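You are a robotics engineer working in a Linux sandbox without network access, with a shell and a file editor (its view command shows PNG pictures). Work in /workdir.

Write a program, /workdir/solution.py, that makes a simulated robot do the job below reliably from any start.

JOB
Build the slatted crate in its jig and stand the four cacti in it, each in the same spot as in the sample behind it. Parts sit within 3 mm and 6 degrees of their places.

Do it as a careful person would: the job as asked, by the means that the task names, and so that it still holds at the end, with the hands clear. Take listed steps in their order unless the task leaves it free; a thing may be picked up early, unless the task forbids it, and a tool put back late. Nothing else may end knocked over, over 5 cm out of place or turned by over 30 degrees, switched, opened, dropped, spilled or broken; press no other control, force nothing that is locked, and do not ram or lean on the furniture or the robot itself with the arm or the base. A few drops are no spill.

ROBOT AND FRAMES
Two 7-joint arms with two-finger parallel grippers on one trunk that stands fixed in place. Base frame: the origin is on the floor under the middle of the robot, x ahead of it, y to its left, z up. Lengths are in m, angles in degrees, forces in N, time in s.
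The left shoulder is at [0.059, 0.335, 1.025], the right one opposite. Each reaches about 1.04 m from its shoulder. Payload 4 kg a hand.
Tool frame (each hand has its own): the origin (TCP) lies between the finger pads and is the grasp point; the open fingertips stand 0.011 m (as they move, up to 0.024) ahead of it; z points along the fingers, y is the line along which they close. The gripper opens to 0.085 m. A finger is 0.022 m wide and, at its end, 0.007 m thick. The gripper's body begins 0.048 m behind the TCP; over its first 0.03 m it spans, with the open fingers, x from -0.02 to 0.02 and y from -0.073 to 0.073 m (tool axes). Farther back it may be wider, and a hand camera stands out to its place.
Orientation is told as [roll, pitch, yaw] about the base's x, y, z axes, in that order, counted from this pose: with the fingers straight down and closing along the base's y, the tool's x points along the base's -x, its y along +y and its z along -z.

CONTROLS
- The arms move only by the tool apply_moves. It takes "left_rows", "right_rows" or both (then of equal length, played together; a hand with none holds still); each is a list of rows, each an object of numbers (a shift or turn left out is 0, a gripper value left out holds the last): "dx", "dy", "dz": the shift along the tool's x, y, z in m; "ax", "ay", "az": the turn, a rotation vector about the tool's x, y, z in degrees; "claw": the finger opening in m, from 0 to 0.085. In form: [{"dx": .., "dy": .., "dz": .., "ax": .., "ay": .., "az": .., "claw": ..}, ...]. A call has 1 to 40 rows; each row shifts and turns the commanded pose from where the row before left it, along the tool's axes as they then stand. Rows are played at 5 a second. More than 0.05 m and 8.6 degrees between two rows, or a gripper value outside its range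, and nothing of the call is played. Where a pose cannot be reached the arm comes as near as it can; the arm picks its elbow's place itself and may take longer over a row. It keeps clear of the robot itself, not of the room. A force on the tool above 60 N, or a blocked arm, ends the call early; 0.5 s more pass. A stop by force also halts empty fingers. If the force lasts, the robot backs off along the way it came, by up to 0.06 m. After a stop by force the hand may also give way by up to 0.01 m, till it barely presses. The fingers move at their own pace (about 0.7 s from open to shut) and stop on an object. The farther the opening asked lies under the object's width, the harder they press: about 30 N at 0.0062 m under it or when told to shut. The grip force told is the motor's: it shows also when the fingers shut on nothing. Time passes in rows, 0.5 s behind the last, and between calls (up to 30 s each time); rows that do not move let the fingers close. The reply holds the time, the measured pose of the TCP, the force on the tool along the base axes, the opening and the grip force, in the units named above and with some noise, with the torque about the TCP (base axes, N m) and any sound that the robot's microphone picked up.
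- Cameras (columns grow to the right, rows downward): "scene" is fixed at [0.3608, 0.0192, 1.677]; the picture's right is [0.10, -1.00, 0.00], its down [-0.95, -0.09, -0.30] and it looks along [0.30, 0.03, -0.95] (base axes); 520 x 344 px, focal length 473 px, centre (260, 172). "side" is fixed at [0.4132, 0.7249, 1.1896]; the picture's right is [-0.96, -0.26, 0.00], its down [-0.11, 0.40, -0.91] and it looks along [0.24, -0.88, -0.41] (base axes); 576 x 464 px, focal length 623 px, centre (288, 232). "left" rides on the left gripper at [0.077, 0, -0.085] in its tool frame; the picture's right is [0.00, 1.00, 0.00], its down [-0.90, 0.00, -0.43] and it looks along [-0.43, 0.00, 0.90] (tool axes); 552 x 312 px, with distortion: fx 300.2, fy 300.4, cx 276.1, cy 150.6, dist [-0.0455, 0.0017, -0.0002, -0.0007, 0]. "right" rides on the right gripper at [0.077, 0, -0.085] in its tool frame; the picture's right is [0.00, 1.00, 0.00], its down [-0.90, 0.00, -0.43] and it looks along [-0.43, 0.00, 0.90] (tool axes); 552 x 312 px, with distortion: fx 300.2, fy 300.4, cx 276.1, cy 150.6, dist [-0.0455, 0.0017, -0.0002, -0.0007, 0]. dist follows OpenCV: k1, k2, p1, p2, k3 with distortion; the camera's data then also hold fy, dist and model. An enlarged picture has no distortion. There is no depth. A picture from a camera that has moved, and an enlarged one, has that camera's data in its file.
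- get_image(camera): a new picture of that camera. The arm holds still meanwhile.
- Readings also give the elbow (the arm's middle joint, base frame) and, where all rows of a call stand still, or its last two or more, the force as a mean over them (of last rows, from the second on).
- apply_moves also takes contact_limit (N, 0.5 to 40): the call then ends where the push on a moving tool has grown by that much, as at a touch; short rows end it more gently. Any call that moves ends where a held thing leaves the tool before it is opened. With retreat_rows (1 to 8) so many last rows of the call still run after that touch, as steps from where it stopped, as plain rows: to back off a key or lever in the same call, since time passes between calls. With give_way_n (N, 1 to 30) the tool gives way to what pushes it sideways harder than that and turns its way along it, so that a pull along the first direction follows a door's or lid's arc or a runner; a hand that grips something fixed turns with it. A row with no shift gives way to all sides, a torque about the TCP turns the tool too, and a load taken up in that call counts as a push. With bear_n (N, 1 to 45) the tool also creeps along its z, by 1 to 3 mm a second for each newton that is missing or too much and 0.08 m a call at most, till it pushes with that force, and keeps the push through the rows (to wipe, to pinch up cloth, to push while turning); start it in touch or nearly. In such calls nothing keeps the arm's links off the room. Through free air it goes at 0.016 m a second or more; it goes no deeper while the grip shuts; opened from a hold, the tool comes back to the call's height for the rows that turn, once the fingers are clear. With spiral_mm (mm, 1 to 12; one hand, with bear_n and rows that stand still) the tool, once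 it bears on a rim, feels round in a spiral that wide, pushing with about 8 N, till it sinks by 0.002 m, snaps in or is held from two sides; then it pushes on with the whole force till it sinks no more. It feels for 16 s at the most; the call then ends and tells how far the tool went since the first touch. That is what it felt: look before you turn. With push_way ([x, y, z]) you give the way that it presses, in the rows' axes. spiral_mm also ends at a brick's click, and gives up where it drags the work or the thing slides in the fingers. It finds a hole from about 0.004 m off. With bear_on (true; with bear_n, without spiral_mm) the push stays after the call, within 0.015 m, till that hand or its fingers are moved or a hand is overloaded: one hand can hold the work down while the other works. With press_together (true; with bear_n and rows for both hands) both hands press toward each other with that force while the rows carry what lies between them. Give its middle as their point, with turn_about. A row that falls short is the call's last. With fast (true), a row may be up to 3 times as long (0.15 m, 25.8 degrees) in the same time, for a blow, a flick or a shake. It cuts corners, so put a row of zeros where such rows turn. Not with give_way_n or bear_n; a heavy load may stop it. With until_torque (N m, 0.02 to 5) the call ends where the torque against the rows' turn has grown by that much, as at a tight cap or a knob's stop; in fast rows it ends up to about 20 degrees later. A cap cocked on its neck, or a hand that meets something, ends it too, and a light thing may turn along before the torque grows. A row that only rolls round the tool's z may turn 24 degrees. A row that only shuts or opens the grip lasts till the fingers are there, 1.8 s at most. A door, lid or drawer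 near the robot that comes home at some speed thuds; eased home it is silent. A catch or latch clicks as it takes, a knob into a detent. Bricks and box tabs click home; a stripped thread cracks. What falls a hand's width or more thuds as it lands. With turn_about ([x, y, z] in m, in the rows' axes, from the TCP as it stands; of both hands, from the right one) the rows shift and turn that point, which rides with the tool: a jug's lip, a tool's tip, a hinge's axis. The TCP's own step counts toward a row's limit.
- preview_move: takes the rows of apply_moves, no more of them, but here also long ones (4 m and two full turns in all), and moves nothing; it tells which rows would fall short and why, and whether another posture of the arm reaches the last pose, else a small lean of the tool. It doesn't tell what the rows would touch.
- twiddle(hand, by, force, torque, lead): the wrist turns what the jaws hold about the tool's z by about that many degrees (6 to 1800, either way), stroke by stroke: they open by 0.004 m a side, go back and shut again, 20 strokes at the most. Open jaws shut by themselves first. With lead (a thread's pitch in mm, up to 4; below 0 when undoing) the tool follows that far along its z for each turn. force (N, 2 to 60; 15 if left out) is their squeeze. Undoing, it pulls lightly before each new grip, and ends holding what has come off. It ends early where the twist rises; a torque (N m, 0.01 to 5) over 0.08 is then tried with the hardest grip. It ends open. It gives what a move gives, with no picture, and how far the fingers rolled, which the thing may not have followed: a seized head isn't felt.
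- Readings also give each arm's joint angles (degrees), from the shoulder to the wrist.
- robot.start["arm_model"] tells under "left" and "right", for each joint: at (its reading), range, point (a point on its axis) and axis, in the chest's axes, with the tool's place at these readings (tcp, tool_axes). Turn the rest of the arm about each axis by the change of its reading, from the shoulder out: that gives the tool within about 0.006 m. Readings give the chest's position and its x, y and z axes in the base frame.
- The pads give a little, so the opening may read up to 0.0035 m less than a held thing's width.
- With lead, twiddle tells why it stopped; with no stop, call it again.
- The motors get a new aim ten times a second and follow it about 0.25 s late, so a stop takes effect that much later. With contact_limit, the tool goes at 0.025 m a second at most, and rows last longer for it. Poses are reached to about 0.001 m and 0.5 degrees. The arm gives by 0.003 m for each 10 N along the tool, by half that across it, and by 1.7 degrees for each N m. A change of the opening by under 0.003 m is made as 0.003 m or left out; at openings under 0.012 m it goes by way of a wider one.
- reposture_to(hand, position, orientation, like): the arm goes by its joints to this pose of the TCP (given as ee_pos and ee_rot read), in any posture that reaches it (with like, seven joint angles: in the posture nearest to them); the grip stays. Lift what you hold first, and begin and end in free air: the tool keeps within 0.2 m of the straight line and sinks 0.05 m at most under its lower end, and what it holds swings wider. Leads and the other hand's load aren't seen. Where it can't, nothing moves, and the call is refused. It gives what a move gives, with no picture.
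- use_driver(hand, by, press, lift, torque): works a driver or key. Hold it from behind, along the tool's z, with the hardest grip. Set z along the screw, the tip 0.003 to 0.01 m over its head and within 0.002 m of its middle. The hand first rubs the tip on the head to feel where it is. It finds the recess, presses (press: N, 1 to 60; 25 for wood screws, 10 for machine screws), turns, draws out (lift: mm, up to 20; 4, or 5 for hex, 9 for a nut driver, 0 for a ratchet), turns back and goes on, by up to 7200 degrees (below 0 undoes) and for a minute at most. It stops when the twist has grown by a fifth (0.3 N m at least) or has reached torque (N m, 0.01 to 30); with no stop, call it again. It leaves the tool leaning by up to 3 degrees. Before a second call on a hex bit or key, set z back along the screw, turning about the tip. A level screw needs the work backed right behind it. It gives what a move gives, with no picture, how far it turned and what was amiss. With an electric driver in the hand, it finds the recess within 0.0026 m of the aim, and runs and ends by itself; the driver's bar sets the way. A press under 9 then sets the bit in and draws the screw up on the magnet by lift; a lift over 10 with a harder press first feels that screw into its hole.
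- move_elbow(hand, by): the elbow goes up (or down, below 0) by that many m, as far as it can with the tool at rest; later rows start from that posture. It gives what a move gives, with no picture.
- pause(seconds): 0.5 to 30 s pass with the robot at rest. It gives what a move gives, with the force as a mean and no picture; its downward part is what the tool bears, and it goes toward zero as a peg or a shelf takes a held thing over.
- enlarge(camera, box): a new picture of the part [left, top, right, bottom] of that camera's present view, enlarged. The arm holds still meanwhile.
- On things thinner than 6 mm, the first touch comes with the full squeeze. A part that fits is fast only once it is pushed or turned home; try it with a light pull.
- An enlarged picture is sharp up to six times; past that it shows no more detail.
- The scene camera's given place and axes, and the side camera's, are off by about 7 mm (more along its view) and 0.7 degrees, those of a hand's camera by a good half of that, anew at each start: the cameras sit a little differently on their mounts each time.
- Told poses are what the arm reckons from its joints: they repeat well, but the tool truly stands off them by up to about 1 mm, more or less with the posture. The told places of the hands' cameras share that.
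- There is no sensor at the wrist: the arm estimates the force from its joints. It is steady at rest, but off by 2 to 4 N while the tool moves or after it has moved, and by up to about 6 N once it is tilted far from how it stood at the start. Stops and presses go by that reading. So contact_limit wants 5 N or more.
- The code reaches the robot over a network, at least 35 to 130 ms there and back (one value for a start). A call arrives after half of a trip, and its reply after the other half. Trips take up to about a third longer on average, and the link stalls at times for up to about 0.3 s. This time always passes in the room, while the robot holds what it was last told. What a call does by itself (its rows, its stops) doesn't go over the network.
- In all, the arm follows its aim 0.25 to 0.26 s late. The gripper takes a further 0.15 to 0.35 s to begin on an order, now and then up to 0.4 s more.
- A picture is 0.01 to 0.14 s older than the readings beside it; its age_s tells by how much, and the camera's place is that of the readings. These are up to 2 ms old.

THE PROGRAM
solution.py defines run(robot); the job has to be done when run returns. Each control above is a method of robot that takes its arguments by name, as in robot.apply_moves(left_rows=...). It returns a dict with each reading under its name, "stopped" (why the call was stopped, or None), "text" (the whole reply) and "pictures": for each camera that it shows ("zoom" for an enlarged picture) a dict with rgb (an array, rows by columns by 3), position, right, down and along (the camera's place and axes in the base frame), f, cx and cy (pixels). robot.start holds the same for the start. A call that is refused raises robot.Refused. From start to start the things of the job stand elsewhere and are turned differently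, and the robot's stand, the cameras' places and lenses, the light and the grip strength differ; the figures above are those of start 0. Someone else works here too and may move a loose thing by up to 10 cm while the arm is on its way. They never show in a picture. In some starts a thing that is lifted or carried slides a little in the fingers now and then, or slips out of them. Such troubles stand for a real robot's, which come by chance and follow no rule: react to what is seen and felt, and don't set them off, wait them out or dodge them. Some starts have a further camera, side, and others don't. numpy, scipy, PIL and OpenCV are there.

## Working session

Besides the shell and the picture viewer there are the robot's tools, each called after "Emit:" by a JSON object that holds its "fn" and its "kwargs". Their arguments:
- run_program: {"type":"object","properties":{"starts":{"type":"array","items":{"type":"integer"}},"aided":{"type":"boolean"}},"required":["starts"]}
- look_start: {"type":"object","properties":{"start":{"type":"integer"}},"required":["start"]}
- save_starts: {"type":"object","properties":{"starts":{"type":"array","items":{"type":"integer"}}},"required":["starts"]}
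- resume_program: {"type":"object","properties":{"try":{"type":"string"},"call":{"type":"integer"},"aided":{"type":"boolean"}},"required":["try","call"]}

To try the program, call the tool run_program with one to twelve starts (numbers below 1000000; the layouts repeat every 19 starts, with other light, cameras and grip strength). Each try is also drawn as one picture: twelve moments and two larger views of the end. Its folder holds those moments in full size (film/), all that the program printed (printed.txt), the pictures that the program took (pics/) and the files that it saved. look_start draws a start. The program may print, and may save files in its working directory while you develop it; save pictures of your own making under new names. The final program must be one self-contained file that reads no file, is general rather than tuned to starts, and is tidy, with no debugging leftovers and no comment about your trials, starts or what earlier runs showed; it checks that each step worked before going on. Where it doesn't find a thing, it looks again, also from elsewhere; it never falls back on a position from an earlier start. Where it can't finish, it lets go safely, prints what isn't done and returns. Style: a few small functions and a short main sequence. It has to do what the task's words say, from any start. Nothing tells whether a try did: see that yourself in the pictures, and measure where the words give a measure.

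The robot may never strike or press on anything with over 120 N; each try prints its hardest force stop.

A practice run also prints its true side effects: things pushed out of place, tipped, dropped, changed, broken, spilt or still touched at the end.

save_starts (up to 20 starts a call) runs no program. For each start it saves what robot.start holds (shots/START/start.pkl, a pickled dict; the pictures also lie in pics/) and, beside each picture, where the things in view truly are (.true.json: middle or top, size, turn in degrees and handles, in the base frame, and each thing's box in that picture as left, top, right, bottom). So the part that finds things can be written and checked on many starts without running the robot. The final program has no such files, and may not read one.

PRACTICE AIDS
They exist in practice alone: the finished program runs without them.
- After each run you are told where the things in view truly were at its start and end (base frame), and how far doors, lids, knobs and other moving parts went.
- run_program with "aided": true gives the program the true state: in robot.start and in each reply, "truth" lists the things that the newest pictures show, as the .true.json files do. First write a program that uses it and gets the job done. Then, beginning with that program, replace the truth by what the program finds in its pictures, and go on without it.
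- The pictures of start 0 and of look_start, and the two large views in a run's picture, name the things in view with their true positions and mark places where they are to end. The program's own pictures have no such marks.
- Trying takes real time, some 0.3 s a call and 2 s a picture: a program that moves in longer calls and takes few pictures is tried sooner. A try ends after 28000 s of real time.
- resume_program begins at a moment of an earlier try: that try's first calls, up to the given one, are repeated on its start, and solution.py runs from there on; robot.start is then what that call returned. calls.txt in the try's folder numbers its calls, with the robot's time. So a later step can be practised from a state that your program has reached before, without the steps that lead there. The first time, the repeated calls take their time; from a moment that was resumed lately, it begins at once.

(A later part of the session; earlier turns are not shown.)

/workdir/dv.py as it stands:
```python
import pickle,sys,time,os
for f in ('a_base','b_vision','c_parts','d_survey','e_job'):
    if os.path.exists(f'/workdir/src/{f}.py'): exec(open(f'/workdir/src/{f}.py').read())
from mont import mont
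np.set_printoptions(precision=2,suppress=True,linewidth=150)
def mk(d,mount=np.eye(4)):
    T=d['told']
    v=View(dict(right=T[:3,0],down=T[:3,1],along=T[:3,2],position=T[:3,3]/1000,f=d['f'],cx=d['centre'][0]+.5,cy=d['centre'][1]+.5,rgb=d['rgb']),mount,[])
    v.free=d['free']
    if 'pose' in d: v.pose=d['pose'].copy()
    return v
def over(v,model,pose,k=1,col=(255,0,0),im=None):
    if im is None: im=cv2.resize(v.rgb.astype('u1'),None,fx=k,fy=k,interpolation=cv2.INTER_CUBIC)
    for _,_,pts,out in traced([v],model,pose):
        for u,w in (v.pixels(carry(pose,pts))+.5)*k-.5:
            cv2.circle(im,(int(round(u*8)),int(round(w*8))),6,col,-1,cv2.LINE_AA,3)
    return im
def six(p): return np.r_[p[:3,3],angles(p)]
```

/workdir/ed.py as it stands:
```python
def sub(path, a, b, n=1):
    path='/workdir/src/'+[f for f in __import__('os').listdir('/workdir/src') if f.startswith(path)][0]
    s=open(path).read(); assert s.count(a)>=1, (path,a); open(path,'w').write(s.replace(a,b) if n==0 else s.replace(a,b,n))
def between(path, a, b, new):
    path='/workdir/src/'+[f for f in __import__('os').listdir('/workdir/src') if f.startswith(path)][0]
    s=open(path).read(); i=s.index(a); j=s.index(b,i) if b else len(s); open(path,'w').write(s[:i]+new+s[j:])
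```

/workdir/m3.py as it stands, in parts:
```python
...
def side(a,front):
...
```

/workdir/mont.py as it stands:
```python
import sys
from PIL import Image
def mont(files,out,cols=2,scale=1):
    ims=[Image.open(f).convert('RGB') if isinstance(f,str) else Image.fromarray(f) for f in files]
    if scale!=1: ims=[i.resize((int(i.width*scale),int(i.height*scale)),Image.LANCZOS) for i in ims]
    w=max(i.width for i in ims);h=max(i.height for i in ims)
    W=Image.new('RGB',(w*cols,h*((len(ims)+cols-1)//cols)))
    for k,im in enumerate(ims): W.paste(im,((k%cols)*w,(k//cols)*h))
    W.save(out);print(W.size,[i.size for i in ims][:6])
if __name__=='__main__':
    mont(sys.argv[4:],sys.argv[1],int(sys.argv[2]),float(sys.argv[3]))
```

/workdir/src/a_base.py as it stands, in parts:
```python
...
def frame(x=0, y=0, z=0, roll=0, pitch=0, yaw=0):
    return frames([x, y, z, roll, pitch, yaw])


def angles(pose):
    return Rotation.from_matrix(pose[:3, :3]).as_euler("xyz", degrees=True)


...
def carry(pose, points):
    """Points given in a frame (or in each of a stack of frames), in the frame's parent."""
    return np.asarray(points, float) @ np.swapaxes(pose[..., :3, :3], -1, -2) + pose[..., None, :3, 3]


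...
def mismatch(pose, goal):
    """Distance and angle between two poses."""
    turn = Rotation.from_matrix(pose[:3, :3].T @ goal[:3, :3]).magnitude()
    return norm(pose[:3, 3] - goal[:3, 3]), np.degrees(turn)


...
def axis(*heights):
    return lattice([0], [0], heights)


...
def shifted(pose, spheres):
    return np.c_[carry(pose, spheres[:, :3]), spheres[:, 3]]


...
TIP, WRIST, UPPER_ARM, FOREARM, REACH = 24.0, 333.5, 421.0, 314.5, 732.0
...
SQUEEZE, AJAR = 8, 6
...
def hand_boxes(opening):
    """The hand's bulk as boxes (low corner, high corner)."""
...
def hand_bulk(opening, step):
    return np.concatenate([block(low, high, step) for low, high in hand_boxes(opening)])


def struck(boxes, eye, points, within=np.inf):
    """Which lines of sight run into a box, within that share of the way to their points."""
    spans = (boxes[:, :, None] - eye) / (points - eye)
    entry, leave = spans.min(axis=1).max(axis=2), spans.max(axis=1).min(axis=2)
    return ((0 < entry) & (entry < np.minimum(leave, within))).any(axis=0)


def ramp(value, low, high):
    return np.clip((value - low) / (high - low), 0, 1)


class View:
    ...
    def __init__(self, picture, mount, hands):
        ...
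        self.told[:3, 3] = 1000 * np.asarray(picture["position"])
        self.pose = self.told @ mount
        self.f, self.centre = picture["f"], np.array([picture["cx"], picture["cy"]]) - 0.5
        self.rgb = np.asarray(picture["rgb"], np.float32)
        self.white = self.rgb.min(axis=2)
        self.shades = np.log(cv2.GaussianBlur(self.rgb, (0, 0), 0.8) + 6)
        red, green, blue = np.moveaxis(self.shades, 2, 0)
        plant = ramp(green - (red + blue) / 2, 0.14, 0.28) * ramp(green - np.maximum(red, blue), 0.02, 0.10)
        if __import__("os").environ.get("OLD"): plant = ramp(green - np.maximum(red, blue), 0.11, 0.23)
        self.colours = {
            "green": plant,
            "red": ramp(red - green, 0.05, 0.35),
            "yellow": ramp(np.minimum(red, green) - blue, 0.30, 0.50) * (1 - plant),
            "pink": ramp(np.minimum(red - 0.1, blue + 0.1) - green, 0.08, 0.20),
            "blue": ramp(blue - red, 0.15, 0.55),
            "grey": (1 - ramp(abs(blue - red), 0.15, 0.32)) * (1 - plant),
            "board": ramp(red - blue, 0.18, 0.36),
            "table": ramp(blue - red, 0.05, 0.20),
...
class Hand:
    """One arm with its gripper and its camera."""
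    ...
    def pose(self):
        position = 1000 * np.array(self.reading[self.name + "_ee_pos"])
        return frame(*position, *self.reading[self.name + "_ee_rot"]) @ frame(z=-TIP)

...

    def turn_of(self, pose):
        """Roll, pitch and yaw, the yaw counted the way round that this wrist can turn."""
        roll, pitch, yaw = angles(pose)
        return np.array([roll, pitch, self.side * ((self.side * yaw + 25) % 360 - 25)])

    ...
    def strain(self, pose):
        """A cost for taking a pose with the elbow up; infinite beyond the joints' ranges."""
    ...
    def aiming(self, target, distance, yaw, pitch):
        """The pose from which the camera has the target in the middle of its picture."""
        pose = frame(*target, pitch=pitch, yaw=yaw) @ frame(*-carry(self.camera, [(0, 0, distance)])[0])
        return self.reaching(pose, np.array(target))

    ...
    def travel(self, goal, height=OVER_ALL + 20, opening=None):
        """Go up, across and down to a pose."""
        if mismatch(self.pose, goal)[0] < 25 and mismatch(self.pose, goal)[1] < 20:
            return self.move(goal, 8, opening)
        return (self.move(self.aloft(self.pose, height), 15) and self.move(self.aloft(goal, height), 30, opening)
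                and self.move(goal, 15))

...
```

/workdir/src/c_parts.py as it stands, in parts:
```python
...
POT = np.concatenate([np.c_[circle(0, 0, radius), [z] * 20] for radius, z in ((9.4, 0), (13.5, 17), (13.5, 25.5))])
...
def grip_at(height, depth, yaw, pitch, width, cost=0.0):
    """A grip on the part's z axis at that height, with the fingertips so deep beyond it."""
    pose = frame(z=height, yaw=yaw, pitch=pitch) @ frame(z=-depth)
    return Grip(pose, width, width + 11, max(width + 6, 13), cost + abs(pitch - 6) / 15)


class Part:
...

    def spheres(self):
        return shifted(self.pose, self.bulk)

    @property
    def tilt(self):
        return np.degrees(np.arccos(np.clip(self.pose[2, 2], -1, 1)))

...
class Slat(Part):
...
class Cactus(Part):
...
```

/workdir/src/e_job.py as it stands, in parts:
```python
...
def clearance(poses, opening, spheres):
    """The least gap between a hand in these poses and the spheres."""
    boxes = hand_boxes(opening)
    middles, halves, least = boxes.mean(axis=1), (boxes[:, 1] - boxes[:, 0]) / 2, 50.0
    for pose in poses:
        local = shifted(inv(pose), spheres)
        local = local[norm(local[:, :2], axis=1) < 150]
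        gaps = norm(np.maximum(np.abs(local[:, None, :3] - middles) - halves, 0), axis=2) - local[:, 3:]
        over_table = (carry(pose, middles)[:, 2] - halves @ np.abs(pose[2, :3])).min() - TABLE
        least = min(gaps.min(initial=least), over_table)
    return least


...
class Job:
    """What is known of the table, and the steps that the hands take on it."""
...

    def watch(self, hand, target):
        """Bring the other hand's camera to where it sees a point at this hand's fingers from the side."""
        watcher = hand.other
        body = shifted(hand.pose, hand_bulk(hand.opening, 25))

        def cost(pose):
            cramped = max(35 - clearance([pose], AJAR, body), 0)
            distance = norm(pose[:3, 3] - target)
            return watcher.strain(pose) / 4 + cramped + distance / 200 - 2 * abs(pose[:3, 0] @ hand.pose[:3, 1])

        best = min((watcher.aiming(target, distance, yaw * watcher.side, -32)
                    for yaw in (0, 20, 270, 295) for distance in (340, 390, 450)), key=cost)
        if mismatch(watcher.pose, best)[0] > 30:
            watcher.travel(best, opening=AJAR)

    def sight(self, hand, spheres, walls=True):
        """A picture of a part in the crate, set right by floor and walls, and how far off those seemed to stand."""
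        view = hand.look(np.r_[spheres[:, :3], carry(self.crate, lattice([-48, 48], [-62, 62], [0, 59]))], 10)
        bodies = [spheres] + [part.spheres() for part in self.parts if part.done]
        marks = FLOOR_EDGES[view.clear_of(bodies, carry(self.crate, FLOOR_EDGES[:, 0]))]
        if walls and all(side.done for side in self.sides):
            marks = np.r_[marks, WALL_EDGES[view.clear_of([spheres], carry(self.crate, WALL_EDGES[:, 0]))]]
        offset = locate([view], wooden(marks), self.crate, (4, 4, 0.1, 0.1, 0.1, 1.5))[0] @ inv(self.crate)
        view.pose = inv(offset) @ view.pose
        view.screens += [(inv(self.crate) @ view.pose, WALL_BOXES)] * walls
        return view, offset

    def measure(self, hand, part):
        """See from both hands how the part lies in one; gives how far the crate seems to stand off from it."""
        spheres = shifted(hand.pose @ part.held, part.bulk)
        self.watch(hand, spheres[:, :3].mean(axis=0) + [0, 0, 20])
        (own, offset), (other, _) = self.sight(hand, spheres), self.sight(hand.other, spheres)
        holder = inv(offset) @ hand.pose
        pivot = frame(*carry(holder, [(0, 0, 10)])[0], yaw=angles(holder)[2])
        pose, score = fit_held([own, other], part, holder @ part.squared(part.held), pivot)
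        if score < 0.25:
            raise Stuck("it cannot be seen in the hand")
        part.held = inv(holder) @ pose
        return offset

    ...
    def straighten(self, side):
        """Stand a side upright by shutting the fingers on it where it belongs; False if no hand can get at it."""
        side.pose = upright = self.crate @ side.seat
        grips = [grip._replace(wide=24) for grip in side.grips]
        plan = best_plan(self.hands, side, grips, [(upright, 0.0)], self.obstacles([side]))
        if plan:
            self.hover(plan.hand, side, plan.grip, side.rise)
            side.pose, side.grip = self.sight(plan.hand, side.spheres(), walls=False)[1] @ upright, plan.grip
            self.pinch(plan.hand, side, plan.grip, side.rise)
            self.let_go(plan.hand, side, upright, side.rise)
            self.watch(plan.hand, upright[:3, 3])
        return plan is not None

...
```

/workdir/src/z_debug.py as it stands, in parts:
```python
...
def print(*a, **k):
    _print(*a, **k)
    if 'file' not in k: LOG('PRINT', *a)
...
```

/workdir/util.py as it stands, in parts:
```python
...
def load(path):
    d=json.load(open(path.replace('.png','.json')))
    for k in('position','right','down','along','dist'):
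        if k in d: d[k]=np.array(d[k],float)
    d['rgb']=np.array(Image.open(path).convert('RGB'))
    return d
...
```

```bash
cd /workdir && python - <<'E'
from ed import *
sub('a','''
        if __import__("os").environ.get("OLD"): plant = ramp(green - np.maximum(red, blue), 0.11, 0.23)''','')
between('e','    def watch(self','    def sight(self','''    def watch(self, hand, spheres):
        """Bring the other hand's camera to where it sees a thing at this hand's fingers from the side."""
        watcher, body, points = hand.other, hand.spheres(), carry(inv(hand.pose), spheres[:, :3])
        target = spheres[:, :3].mean(axis=0) + [0, 0, 20]

        def cost(pose):
            unseen = struck(hand_boxes(hand.opening), (inv(hand.pose) @ pose @ watcher.camera)[:3, 3], points, 1).mean()
            cramped, sideways = max(75 - clearance([pose], AJAR, body), 0), abs(pose[:3, 0] @ hand.pose[:3, 1])
            return watcher.strain(pose) / 4 + cramped / 10 + 4 * unseen + norm(pose[:3, 3] - target) / 200 - 2 * sideways

        best = min((watcher.aiming(target, distance, yaw * watcher.side, -32)
                    for yaw in (-20, 0, 20, 245, 270, 295, 320) for distance in (340, 390, 450)), key=cost)
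        if cost(watcher.pose) > cost(best) + 0.3 or norm(watcher.target(target) ) > 30:
            watcher.travel(best, opening=AJAR)

''')
sub('e','''        if cost(watcher.pose) > cost(best) + 0.3 or norm(watcher.target(target) ) > 30:''','''        if mismatch(watcher.pose, best)[0] > 30:''')
sub('e','self.watch(hand, spheres[:, :3].mean(axis=0) + [0, 0, 20])','self.watch(hand, spheres)')
sub('e','self.watch(plan.hand, upright[:3, 3])','self.watch(plan.hand, side.spheres())')
sub('e','/ 2, 50.0','/ 2, 80.0'); sub('e','axis=1) < 150]','axis=1) < 180]')
sub('a','''    def turn_of(self, pose):''','''    def spheres(self):
        """The bulk of the hand and the forearm."""
        wrist, elbow = carry(self.pose, axis(WRIST))[0], 1000 * np.array(self.reading[self.name + "_elbow"])
        return np.r_[shifted(self.pose, hand_bulk(self.opening, 25)), np.linspace([*wrist, 62], [*elbow, 62], 12)]

    def turn_of(self, pose):''')
E
cat > t63.py <<'E'
from dv import *
class R: start=pickle.load(open('shots/0/start.pkl','rb'))
job=Job(R)
def setpose(h,pose):
    r=dict(h.reading); t=pose@frame(z=TIP); r[h.name+'_ee_pos']=t[:3,3]/1000; r[h.name+'_ee_rot']=angles(t); r[h.name+'_gripper_width']=0.012
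    w=carry(pose,axis(WRIST))[0]; a=w-h.shoulder; s=norm(a); u=a/s; n=np.array([0,0.3*h.side,1.]); n-=u*(n@u); n/=norm(n); k=(s*s+UPPER_ARM**2-FOREARM**2)/2/s
    r[h.name+'_elbow']=(h.shoulder+u*k+n*np.sqrt(max(UPPER_ARM**2-k*k,0)))/1000; h.reading=r
got=[]
Hand.travel=lambda s,goal,**k: got.append(goal)
rows=[]
for hand in job.hands:
  for y in (-113,-40,30,83):
    for yaw in range(0,330,45):
      for pitch in (-40,-16,8,32):
        part=Cactus('column',frame()); P=frame(678,y,815); pose=P@grip_at(58,12,yaw*hand.side,pitch,14).pose
        if hand.strain(pose)==np.inf: continue
        setpose(hand,pose); setpose(hand.other,frame(450,360*hand.other.side,1020)); sp=shifted(P,part.bulk); job.watch(hand,sp); b=got[-1]; w=hand.other
        un=struck(hand_boxes(12),(inv(pose)@b@w.camera)[:3,3],carry(inv(pose),carry(P,POT)),1).mean()
        rows.append([hand.side,y,yaw,pitch,w.turn_of(b)[2]*w.side,norm(b[:3,3]-P[:3,3]),w.strain(b),clearance([b],AJAR,hand.spheres()),un,abs(b[:3,0]@pose[:3,1])])
A=np.array(rows); print(len(A)); print(np.percentile(A[:,4:],[0,5,50,95,100],axis=0)); print(A[(A[:,8]>0.3)|(A[:,7]<60)])
for hand,y,p in ((0,118,6),(0,-48,12),(0,-98,15),(1,-98,9),(1,-148,6)):
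    hand=job.hands[hand]; P=frame(678,y,823); pose=P@frame(z=25,yaw=180,pitch=p)@frame(z=-25); setpose(hand,pose); job.watch(hand,shifted(P,Slat.bulk)); print(hand.name,y,six(got[-1]))
E
python t63.py
```

```text
107
[[-20.   256.86   0.    72.81   0.     0.  ]
 [-20.   257.59   0.    76.05   0.     0.29]
 [295.   258.83   0.    80.     0.     0.36]
 [295.   365.05   2.84  80.     0.08   0.84]
 [320.   365.05   3.17  80.     0.12   0.85]]
[]
left 118 [679.   -46.14 974.5    0.   -32.    90.  ]
left -48 [ 679.   -212.14  974.5     0.    -32.     90.  ]
left -98 [ 679.   -262.14  974.5     0.    -32.     90.  ]
right -98 [676.83  66.68 975.29   0.   -32.   -90.  ]
right -148 [676.83  16.68 975.29   0.   -32.   -90.  ]
```

```bash
cd /workdir && ls && cat mk.sh && wc -l src/*.py && ./mk.sh && rm -rf src_039pre && cp -r src src_039pre
```

```text
__pycache__
cases.pkl
dev.py
dv.py
e1.py
e2.py
e3.py
e4.py
e5.py
e6.py
e7.py
e8.py
ed.py
final.py
fitdev.py
g1.py
lg.sh
lg2.py
m1.py
m2.py
m3.py
m4.py
m5.py
mk.sh
mkt.sh
mont.py
pics
runs
rv.py
shots
show.py
sm.py
solution.py
src
src_020
src_024
src_028
src_033
src_034pre
st.py
start0
t1.py
t10.py
t11.py
t2.py
t20.py
t21.py
t22.py
t23.py
t24.py
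t25.py
t26.py
t27.py
t28.py
t29.py
t3.py
t30.py
t31.py
t32.py
t33.py
t34.py
t35.py
t36.py
t37.py
t38.py
t39.py
t4.py
t40.py
t41.py
t42.py
t43.py
t44.py
t45.py
t46.py
t47.py
t48.py
t48b.py
t49.py
t5.py
t50.py
t51.py
t52.py
t53.py
t54.py
t55.py
t56.py
t57.py
t58.py
t59.py
t6.py
t60.py
t61.py
t62.py
t63.py
t7.py
t8.py
t9.py
tests
tr.py
truth.py
util.py
v
zoomidx.py
#!/bin/bash
cd /workdir; cat src/a_base.py src/b_vision.py src/c_parts.py src/d_survey.py src/e_job.py > final.py
if [ "$1" = final ]; then cp final.py solution.py; else cat final.py src/z_debug.py > solution.py; fi
python3 -m py_compile solution.py && wc -l final.py
  463 src/a_base.py
  112 src/b_vision.py
  204 src/c_parts.py
  157 src/d_survey.py
  538 src/e_job.py
    7 src/t_reach.py
   31 src/t_survey.py
  138 src/z_debug.py
 1650 total
1474 final.py
```

```bash
cd /workdir && cat src/a_base.py
```

```text
"""Build the slatted crate in its jig, then stand the four cacti in it as in the sample.

Lengths are in mm, angles in degrees, and poses are 4x4 matrices in the base frame.
A hand's pose has its origin at the shut fingertips, z toward the wrist, y along the
line on which the fingers close, and the hand camera on its -x side.
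"""
import contextlib
import copy
import itertools
import warnings
from collections import namedtuple

import cv2
import numpy as np
from numpy.linalg import inv, norm
from scipy.ndimage import map_coordinates
from scipy.optimize import least_squares
from scipy.spatial.transform import Rotation

warnings.filterwarnings("ignore", "Gimbal lock")


class Stuck(Exception):
    """A step cannot be carried on."""


class Lost(Stuck):
    """A part is not seen where it was last known to be."""

    def __init__(self, part, why):
        super().__init__(why)
        self.part = part


# ---------------------------------------------------------------- geometry

def frames(values):
    """Poses from rows of x, y, z, roll, pitch, yaw."""
    values = np.asarray(values, float)
    poses = np.tile(np.eye(4), values.shape[:-1] + (1, 1))
    poses[..., :3, :3] = Rotation.from_euler("xyz", values[..., 3:], degrees=True).as_matrix()
    poses[..., :3, 3] = values[..., :3]
    return poses


def frame(x=0, y=0, z=0, roll=0, pitch=0, yaw=0):
    return frames([x, y, z, roll, pitch, yaw])


def angles(pose):
    return Rotation.from_matrix(pose[:3, :3]).as_euler("xyz", degrees=True)


def values_of(pose):
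    return np.r_[pose[:3, 3], angles(pose)]


def carry(pose, points):
    """Points given in a frame (or in each of a stack of frames), in the frame's parent."""
    return np.asarray(points, float) @ np.swapaxes(pose[..., :3, :3], -1, -2) + pose[..., None, :3, 3]


def raised(pose, by):
    return frame(z=by) @ pose


def mismatch(pose, goal):
    """Distance and angle between two poses."""
    turn = Rotation.from_matrix(pose[:3, :3].T @ goal[:3, :3]).magnitude()
    return norm(pose[:3, 3] - goal[:3, 3]), np.degrees(turn)


def pieces_of(a, b, step):
    """Short pieces (pairs of points) spread along a line."""
    count = max(1, int(norm(b - a) / step))
    middles = a + np.outer((np.arange(count) + 1) / (count + 1), b - a)
    return np.stack([middles, middles + 0.1 * (b - a) / norm(b - a)], axis=1)


def edges(corners, z, closed=True, step=2.0):
    """Pieces along the rim of a level face; the bright face lies to their left."""
    corners = np.c_[np.array(corners, float), np.full(len(corners), z)]
    sides = zip(corners if closed else corners[:-1], np.roll(corners, -1, axis=0))
    return np.concatenate([pieces_of(a, b, step) for a, b in sides])


def square(x, y, half_x, half_y):
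    return [(x + i * half_x, y + j * half_y) for i, j in ((-1, -1), (1, -1), (1, 1), (-1, 1))]


def circle(x, y, radius, count=20):
    return [(x + radius * np.cos(a), y + radius * np.sin(a)) for a in np.arange(count) * 2 * np.pi / count]


def moved(pose, pieces):
    return carry(pose, pieces.reshape(-1, 3)).reshape(pieces.shape)


def lattice(*axes):
    return np.stack(np.meshgrid(*axes, indexing="ij"), axis=-1).reshape(-1, len(axes)).astype(float)


def ring(half_x, half_y, z):
    shares = np.linspace(-1, 1, 5)
    return np.r_[lattice(half_x * shares, [-half_y, half_y], [z]), lattice([-half_x, half_x], half_y * shares, [z])]


def axis(*heights):
    return lattice([0], [0], heights)


def block(low, high, step, radius=0.0):
    """Spheres (x, y, z, radius) that fill a box."""
    return lattice(*[np.linspace(a, b, int(np.ceil((b - a) / step)) + 1) for a, b in zip(low, high)], [radius])


def shifted(pose, spheres):
    return np.c_[carry(pose, spheres[:, :3]), spheres[:, 3]]


# ---------------------------------------------------------------- the kit

TABLE, OVER_ALL, SILL_EDGE = 730.0, 865.0, 920.0
QUARTERS = [(1, 1), (1, -1), (-1, 1), (-1, -1)]

# The crate's frame lies in the middle of its floor, level with the tops of the two battens.
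HOLES = [frame(17.5 * i, 23 * j, -9) for i, j in QUARTERS]
SIDE_SEATS = [frame(-50.6, 0, 59, yaw=90), frame(50.6, 0, 59, yaw=-90)]
SLAT_SEATS = [frame(0, y, 9.5 + 19 * level) for level in range(3) for y in (-58, 58)]
SOCKET_EDGES = np.concatenate([edges(square(41.5 * i, 58 * j, 3.7, 3.7)[::-1], 0, step=1.2) for i, j in QUARTERS])
HOLE_EDGES = np.concatenate([edges(circle(*hole[:2, 3], 11.4)[::-1], -3.1) for hole in HOLES])
FLOOR_EDGES = np.concatenate([SOCKET_EDGES, HOLE_EDGES])

# A side's frame lies over the middle of its top slat, level with the post tops; y points outward.
POST_EDGES = np.concatenate(
    [edges(line, 0, False, 1.0) for x in (-58, 58) for line in (
        [(x - 6, -2), (x - 6, -14.5), (x - 3, -14.5)], [(x + 3, -14.5), (x + 6, -14.5), (x + 6, -2)],
        [(x - 2, -9.9), (x + 2, -9.9)])])
SIDE_EDGES = np.concatenate([POST_EDGES, edges([(-50, -1.5), (50, -1.5)], -4, False, 2.5),
                             edges([(66, -1.5), (66, 1.5), (-66, 1.5), (-66, -1.5)], -4, False, 2.5)])
WALL_EDGES = np.concatenate([moved(seat, SIDE_EDGES) for seat in SIDE_SEATS])

# An end slat's frame lies in its middle, with x along it.
HALF_SLAT = np.concatenate([edges([(-32, -1.5), (32, -1.5)], 8, False, 1.5),
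                            edges([(33, -1.3), (38.3, -1.3)], 9.5, False, 1.2),
                            edges([(-38.3, -1.3), (-33, -1.3)], 9.5, False, 1.2),
                            edges([(39.9, -1.2), (39.9, 1.2)], 8, False, 0.3)])
SLAT_EDGES = np.concatenate([HALF_SLAT, moved(frame(yaw=180), HALF_SLAT)])
SLAT_RIM = np.concatenate([moved(frame(roll=90) @ frame(yaw=yaw), edges(line, 0, False, step)) for yaw in (0, 180)
                           for line, step in (([(-32, -8), (32, -8)], 1.5), ([(39.9, -7.5), (39.9, 7.5)], 0.5),
                                              ([(33.5, -9.5), (38, -9.5)], 1), ([(-38, -9.5), (-33.5, -9.5)], 1))])

TOP_EDGES = np.concatenate([WALL_EDGES] + [moved(seat, SLAT_EDGES) for seat in SLAT_SEATS[-2:]])

# Where the parts stand in their racks, whose frames lie on the table under their middles.
SIDE_SLOTS = [frame(x, 0, 73, yaw=-90) for x in (-17.5, 30.5)]
SLAT_SLOTS = [frame(x, y, 14.5) for y in (-36, 0, 36) for x in (-57, 57)]

# The parts as boxes (low corner, high corner).
SIDE_BOXES = ([((-66, -1.5, low), (66, 1.5, high)) for low, high in ((-20, -4), (-39, -23), (-58, -42), (-68, -60.5))]
              + [((x - 6, -14.5, -59), (x + 6, -1.5, 0)) for x in (-58, 58)]
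              + [((x - 3, -12, -67), (x + 3, -6, -59)) for x in (-58, 58)])
SLAT_BOXES = [((-39.9, -1.5, -8), (39.9, 1.5, 8))] + [((x - 3, -1.5, -9.5), (x + 3, 1.5, 9.5)) for x in (-36, 36)]
WALL_BOXES = np.array([((x - 1.5, -66, -9), (x + 1.5, 66, 55)) for x in (-50.6, 50.6)]
                      + [((-50, y - 1.5, 0), (50, y + 1.5, 56)) for y in (-58, 58)])

# The tops of the jig with the floor in it, and of the racks.
JIG_BULK = np.r_[block((-68, -85, -12), (68, 85, -12), 10), block((-52, -68, 0), (52, 68, 0), 10)]
SIDE_RACK_BULK = np.concatenate([block((-49, -78, 5), (49, 78, 5), 10)] + [
    block((x - 8, y - 9, 14), (x + 8, y + 9, 14), 9) for x in (-26.5, 21.5) for y in (-58, 58)])
SLAT_RACK_BULK = np.concatenate([block((-109, -57, 5), (109, 57, 5), 10)] + [
    shifted(slot, block((-35, -6.5, -2), (35, 6.5, -2), 14)) for slot in SLAT_SLOTS])


# ---------------------------------------------------------------- hands and cameras

TIP, WRIST, UPPER_ARM, FOREARM, REACH = 24.0, 333.5, 421.0, 314.5, 732.0
TOOL_AXES = np.diag([-1.0, 1.0, -1.0])
SQUEEZE, AJAR = 8, 6
USUAL = np.array([-30.0, 15.0, -32.0, 92.0, 8.0, 75.0, 156.0])  # joint angles with the elbow up and a little outward
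ARM_PLAY = np.array([0.6, 0.6, 0.6, 0.2, 0.2, 0.2])


def tuck(opening):
    """How far the fingertips draw back as they open."""
    return 57 - np.sqrt(57 ** 2 - (opening / 2 - 6) ** 2)


def hand_boxes(opening):
    """The hand's bulk as boxes (low corner, high corner)."""
    gap = opening / 2
    half = [((-11, gap, tuck(opening)), (11, gap + 12, 36)), ((-14, gap, 36), (14, gap + 22, 42)),
            ((-14, gap, 42), (14, gap + 36, 57)), ((-19, gap, 57), (19, gap + 48, 72)),
            ((-19, 0, 72), (19, 68, 115))]
    other = [((x0, -y1, z0), (x1, -y0, z1)) for (x0, y0, z0), (x1, y1, z1) in half]
    rest = [((-46, -46, 115), (46, 46, 380)), ((30, -17, 102), (56, 17, 142)),
            ((-101, -20, 102), (-40, 20, 140)), ((-85, -47, 148), (0, 47, 195))]
    return np.array(half + other + rest, float)


def hand_bulk(opening, step):
    return np.concatenate([block(low, high, step) for low, high in hand_boxes(opening)])


def struck(boxes, eye, points, within=np.inf):
    """Which lines of sight run into a box, within that share of the way to their points."""
    spans = (boxes[:, :, None] - eye) / (points - eye)
    entry, leave = spans.min(axis=1).max(axis=2), spans.max(axis=1).min(axis=2)
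    return ((0 < entry) & (entry < np.minimum(leave, within))).any(axis=0)


def ramp(value, low, high):
    return np.clip((value - low) / (high - low), 0, 1)


class View:
    """One undistorted picture, with its camera's pose, its colour maps and what the hands hide."""

    def __init__(self, picture, mount, hands):
        self.told = np.eye(4)
        axes = np.column_stack([picture[key] for key in ("right", "down", "along")])
        self.told[:3, :3] = Rotation.from_matrix(axes).as_matrix()
        self.told[:3, 3] = 1000 * np.asarray(picture["position"])
        self.pose = self.told @ mount
        self.f, self.centre = picture["f"], np.array([picture["cx"], picture["cy"]]) - 0.5
        self.rgb = np.asarray(picture["rgb"], np.float32)
        self.white = self.rgb.min(axis=2)
        self.shades = np.log(cv2.GaussianBlur(self.rgb, (0, 0), 0.8) + 6)
        red, green, blue = np.moveaxis(self.shades, 2, 0)
        plant = ramp(green - (red + blue) / 2, 0.14, 0.28) * ramp(green - np.maximum(red, blue), 0.02, 0.10)
        self.colours = {
            "green": plant,
            "red": ramp(red - green, 0.05, 0.35),
            "yellow": ramp(np.minimum(red, green) - blue, 0.30, 0.50) * (1 - plant),
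            "pink": ramp(np.minimum(red - 0.1, blue + 0.1) - green, 0.08, 0.20),
            "blue": ramp(blue - red, 0.15, 0.55),
            "grey": (1 - ramp(abs(blue - red), 0.15, 0.32)) * (1 - plant),
            "board": ramp(red - blue, 0.18, 0.36),
            "table": ramp(blue - red, 0.05, 0.20),
            "white": ramp(self.white, 110, 180) * (1 - ramp(blue - red, 0.10, 0.25)),
        }
        self.colours["pale"] = self.colours["grey"] * ramp(self.white, 45, 85)
        # What blocks the view: boxes, with the camera's pose in their frame.
        self.screens = [(inv(pose) @ self.pose, hand_boxes(opening) + [[-1.5], [1.5]]) for pose, opening in hands]
        self.free = np.ones(self.white.shape, np.uint8)
        for camera, boxes in self.screens:
            for low, high in boxes:
                corners = carry(inv(camera), lattice(*zip(low, high)))
                if corners[:, 2].min() > 5:
                    blot(self.free, self.pixels(carry(self.pose, corners)))

    def pixels(self, points):
        local = (points - self.pose[:3, 3]) @ self.pose[:3, :3]
        return self.centre + self.f * local[..., :2] / np.maximum(local[..., 2:], 1.0)

    def rays(self, pixels):
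        return np.c_[(pixels - self.centre) / self.f, np.ones(len(pixels))] @ self.pose[:3, :3].T

    def scale(self, point):
        """Pixels for each mm at that point."""
        return self.f / max(carry(inv(self.pose), [point])[0, 2], 20.0)

    def with_fingers(self):
        """The same view, with nothing counted as hidden."""
        view = copy.copy(self)
        view.screens = []
        return view

    def sees(self, points):
        """Which points lie in the picture, with no screen before them."""
        seen = read(np.ones_like(self.free), self.pixels(points), order=0) > 0
        for camera, boxes in self.screens:
            seen &= ~struck(boxes, camera[:3, 3], carry(camera @ inv(self.pose), points), 1)
        return seen

    def clear_of(self, bodies, points):
        """Which points lie, in the picture, outside the outlines of some bodies made of spheres."""
        free = np.ones_like(self.free)
        for spheres in bodies:
            corners = spheres[:, None, :3] + (spheres[:, None, 3:] + 1) * np.r_[np.eye(3), -np.eye(3)]
            blot(free, self.pixels(corners.reshape(-1, 3)))
        return read(free, self.pixels(points), order=0) > 0


def blot(image, pixels):
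    cv2.fillConvexPoly(image, cv2.convexHull(pixels.round().astype(np.int32)), 0)


def read(image, pixels, order=1):
    return map_coordinates(image, [pixels[..., 1], pixels[..., 0]], order=order)


class Hand:
    """One arm with its gripper and its camera."""

    def __init__(self, robot, name):
        self.robot, self.name, self.reading = robot, name, robot.start
        self.side = 1 if name == "left" else -1
        self.other = self.load = None
        self.aim = self.pose
        self.shoulder = 1000 * (np.array(robot.start["chest position"]) + robot.start["arm_model"][name]["point"][1])
        self.mount = np.eye(4)
        self.lens = View(robot.start["pictures"][name], self.mount, [])
        self.camera = inv(self.pose) @ self.lens.told

    @property
    def pose(self):
        position = 1000 * np.array(self.reading[self.name + "_ee_pos"])
        return frame(*position, *self.reading[self.name + "_ee_rot"]) @ frame(z=-TIP)

    @property
    def opening(self):
        return 1000 * self.reading[self.name + "_gripper_width"]

    def holds(self, grip):
        """Whether something of about the grip's width keeps the fingers from the opening that they shut to."""
        return max(grip.width - SQUEEZE, 0) + 1.4 < self.opening < grip.width + 5

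    def spheres(self):
        """The bulk of the hand and the forearm."""
        wrist, elbow = carry(self.pose, axis(WRIST))[0], 1000 * np.array(self.reading[self.name + "_elbow"])
        return np.r_[shifted(self.pose, hand_bulk(self.opening, 25)), np.linspace([*wrist, 62], [*elbow, 62], 12)]

    def turn_of(self, pose):
        """Roll, pitch and yaw, the yaw counted the way round that this wrist can turn."""
        roll, pitch, yaw = angles(pose)
        return np.array([roll, pitch, self.side * ((self.side * yaw + 25) % 360 - 25)])

    def stretch(self, pose):
        return norm(carry(pose, [(0, 0, WRIST)])[0] - self.shoulder)

    def strain(self, pose):
        """A cost for taking a pose with the elbow up; infinite beyond the joints' ranges."""
        arm = carry(pose, [(0, 0, WRIST)])[0] - self.shoulder
        span, bearing = norm(arm), np.arctan2(arm[1], arm[0])
        if span > REACH:
            return np.inf
        slope = np.arcsin(arm[2] / span) - np.arccos((span ** 2 + FOREARM ** 2 - UPPER_ARM ** 2) / (2 * span * FOREARM))
        ahead, _, up = -pose[:3, 2] @ frame(pitch=-np.degrees(slope), yaw=np.degrees(bearing))[:3, :3]
        twist = self.side * (self.turn_of(pose)[2] - np.degrees(bearing))
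        if up > -0.35 or ahead < -0.33 or not 15 < twist < 335:
            return np.inf
        return max(span - 680, 0) ** 2 / 700

    def reaching(self, pose, pivot):
        """The pose, leant about a point toward the shoulder as far as it takes to reach it."""
        hinge = np.cross(pose[:3, 2], self.shoulder - pivot)
        lean = np.eye(4)
        lean[:3, :3] = Rotation.from_rotvec(hinge / norm(hinge), degrees=True).as_matrix()
        for _ in range(40):
            if self.stretch(pose) > REACH - 4:
                pose = frame(*pivot) @ lean @ frame(*-pivot) @ pose
        return pose

    def play(self, rows, **limits):
        for first in range(0, len(rows), 40):
            self.reading = self.robot.apply_moves(**{self.name + "_rows": rows[first:first + 40]}, **limits)
            if self.reading["stopped"] or "out of reach" in self.reading["text"]:
                return False
        return True

    def move(self, goal, step=30.0, opening=None, **limits):
        """Go to a pose, with the wrist on a straight course; False if that was cut short."""
        here = self.aim
        turns = np.array([self.turn_of(here), self.turn_of(goal)])
        wrists = np.array([carry(pose, [(0, 0, WRIST)])[0] for pose in (here, goal)])
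        length = max(norm(wrists[1] - wrists[0]), mismatch(here, goal)[0])
        count = int(max(length / step, np.abs(turns[1] - turns[0]).sum() / 7.5)) + 1
        rows, last = [], here @ frame(z=TIP)
        for share in np.arange(1, count + 1) / count:
            blend = np.array([1 - share, share])
            pose = frame(*(blend @ wrists), *(blend @ turns)) @ frame(z=-WRIST)
            pose[2, 3] = blend @ [here[2, 3], goal[2, 3]]
            tool = pose @ frame(z=TIP)
            change = inv(last) @ tool
            shift = TOOL_AXES @ change[:3, 3] / 1000
            turn = TOOL_AXES @ Rotation.from_matrix(change[:3, :3]).as_rotvec(degrees=True)
            rows.append(dict(zip(("dx", "dy", "dz", "ax", "ay", "az"), map(float, [*shift, *turn]))))
            last = tool
        if opening is not None:
            rows[0]["claw"] = opening / 1000
        free = self.play(rows + [{"dx": 0.0}], **limits)
        # Rows start from the pose last aimed at. The arm's own play is only partly chased, a push not at all.
        gap = values_of(inv(goal) @ self.pose)
        self.aim = goal if free and limits else goal @ frames(gap - 0.7 * np.clip(gap, -ARM_PLAY, ARM_PLAY))
        if self.load and not self.holds(self.load.grip):
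            self.load = None
            raise Stuck("it slipped out of the fingers")
        return free

    def feel(self, goal, step, force):
        """Move until a touch of that force, and leave no push behind; False if there was such a touch."""
        free = self.move(goal, step, contact_limit=force)
        if free and self.pose[2, 3] - goal[2, 3] > 1.8:
            self.move(self.pose)
        return free

    def grip(self, opening):
        self.load = None
        self.play([{"claw": opening / 1000}, {"dx": 0.0}])

    def aiming(self, target, distance, yaw, pitch):
        """The pose from which the camera has the target in the middle of its picture."""
        pose = frame(*target, pitch=pitch, yaw=yaw) @ frame(*-carry(self.camera, [(0, 0, distance)])[0])
        return self.reaching(pose, np.array(target))

    def over(self, pose, by):
        """The pose drawn back along the fingers' faces: upward, or from under the window sill along the fingers."""
        up = (0, 0, 1) - pose[2, 1] * pose[:3, 1] if pose[0, 3] < SILL_EDGE - 20 else pose[:3, 2]
        pose = frame(*by * up / norm(up)) @ pose
        return self.reaching(pose, pose[:3, 3])

    def hanging(self, pose):
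        """The pose with the fingers straight down under the same wrist, and at the same height."""
        tip = np.array([*carry(pose, [(0, 0, WRIST)])[0, :2], pose[2, 3]])
        return self.reaching(frame(*tip, yaw=angles(pose)[2]), tip)

    def aloft(self, pose, height):
        """The pose lifted to a height for travelling, and drawn back from under the window sill."""
        tip = np.array([min(pose[0, 3], SILL_EDGE - 75), pose[1, 3], max(pose[2, 3], height)])
        return self.reaching(frame(*(tip - pose[:3, 3])) @ pose, tip)

    def travel(self, goal, height=OVER_ALL + 20, opening=None):
        """Go up, across and down to a pose."""
        if mismatch(self.pose, goal)[0] < 25 and mismatch(self.pose, goal)[1] < 20:
            return self.move(goal, 8, opening)
        return (self.move(self.aloft(self.pose, height), 15) and self.move(self.aloft(goal, height), 30, opening)
                and self.move(goal, 15))

    def go(self, goal, height=OVER_ALL + 20, opening=None):
        """Travel to a pose; if that is cut short, start afresh from the usual posture."""
        if not self.travel(goal, height, opening):
            self.rest()
            if not self.travel(goal, height, opening):
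                raise Stuck("the hand was stopped on its way")

    def rest(self):
        """Go aside, with the arm in its usual posture."""
        place = frame(450, 360 * self.side, 1020, yaw=20 * self.side)
        if mismatch(self.pose, place)[0] > 5:
            self.move(self.aloft(self.pose, OVER_ALL + (60 if self.load else 20)), 15)
            self.move(place)
        if mismatch(self.pose, place)[0] > 5 or np.abs(self.reading[self.name + "_joint angles"] - USUAL).max() > 30:
            self.reading = self.robot.reposture_to(
                hand=self.name, position=(carry(place, axis(TIP))[0] / 1000).tolist(),
                orientation=angles(place).tolist(), like=USUAL.tolist())
            self.aim = self.pose

    def look(self, points=None, margin=12.0):
        """A picture, enlarged to the given points with that margin round them."""
        self.reading = self.robot.pause(seconds=0.5)
        size = np.array(self.lens.white.shape[::-1], float)
        middle, span = size / 2, size
        if points is not None:
            self.lens.pose = self.pose @ self.camera @ self.mount
            pixels = np.clip(self.lens.pixels(points), 0, size)
            low, high = pixels.min(axis=0), pixels.max(axis=0)
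            extent = high - low + 2 * margin * self.lens.scale(points.mean(axis=0))
            span = size * np.clip((extent / size).max(), 0.2, 1)
            middle = np.clip((low + high) / 2, span / 2, size - span / 2)
        box = [int(round(v)) for v in (*(middle - span / 2), *(middle + span / 2))]
        picture = self.robot.enlarge(camera=self.name, box=box)["pictures"]["zoom"]
        return View(picture, self.mount, [(hand.pose, hand.opening) for hand in (self, self.other)])
```

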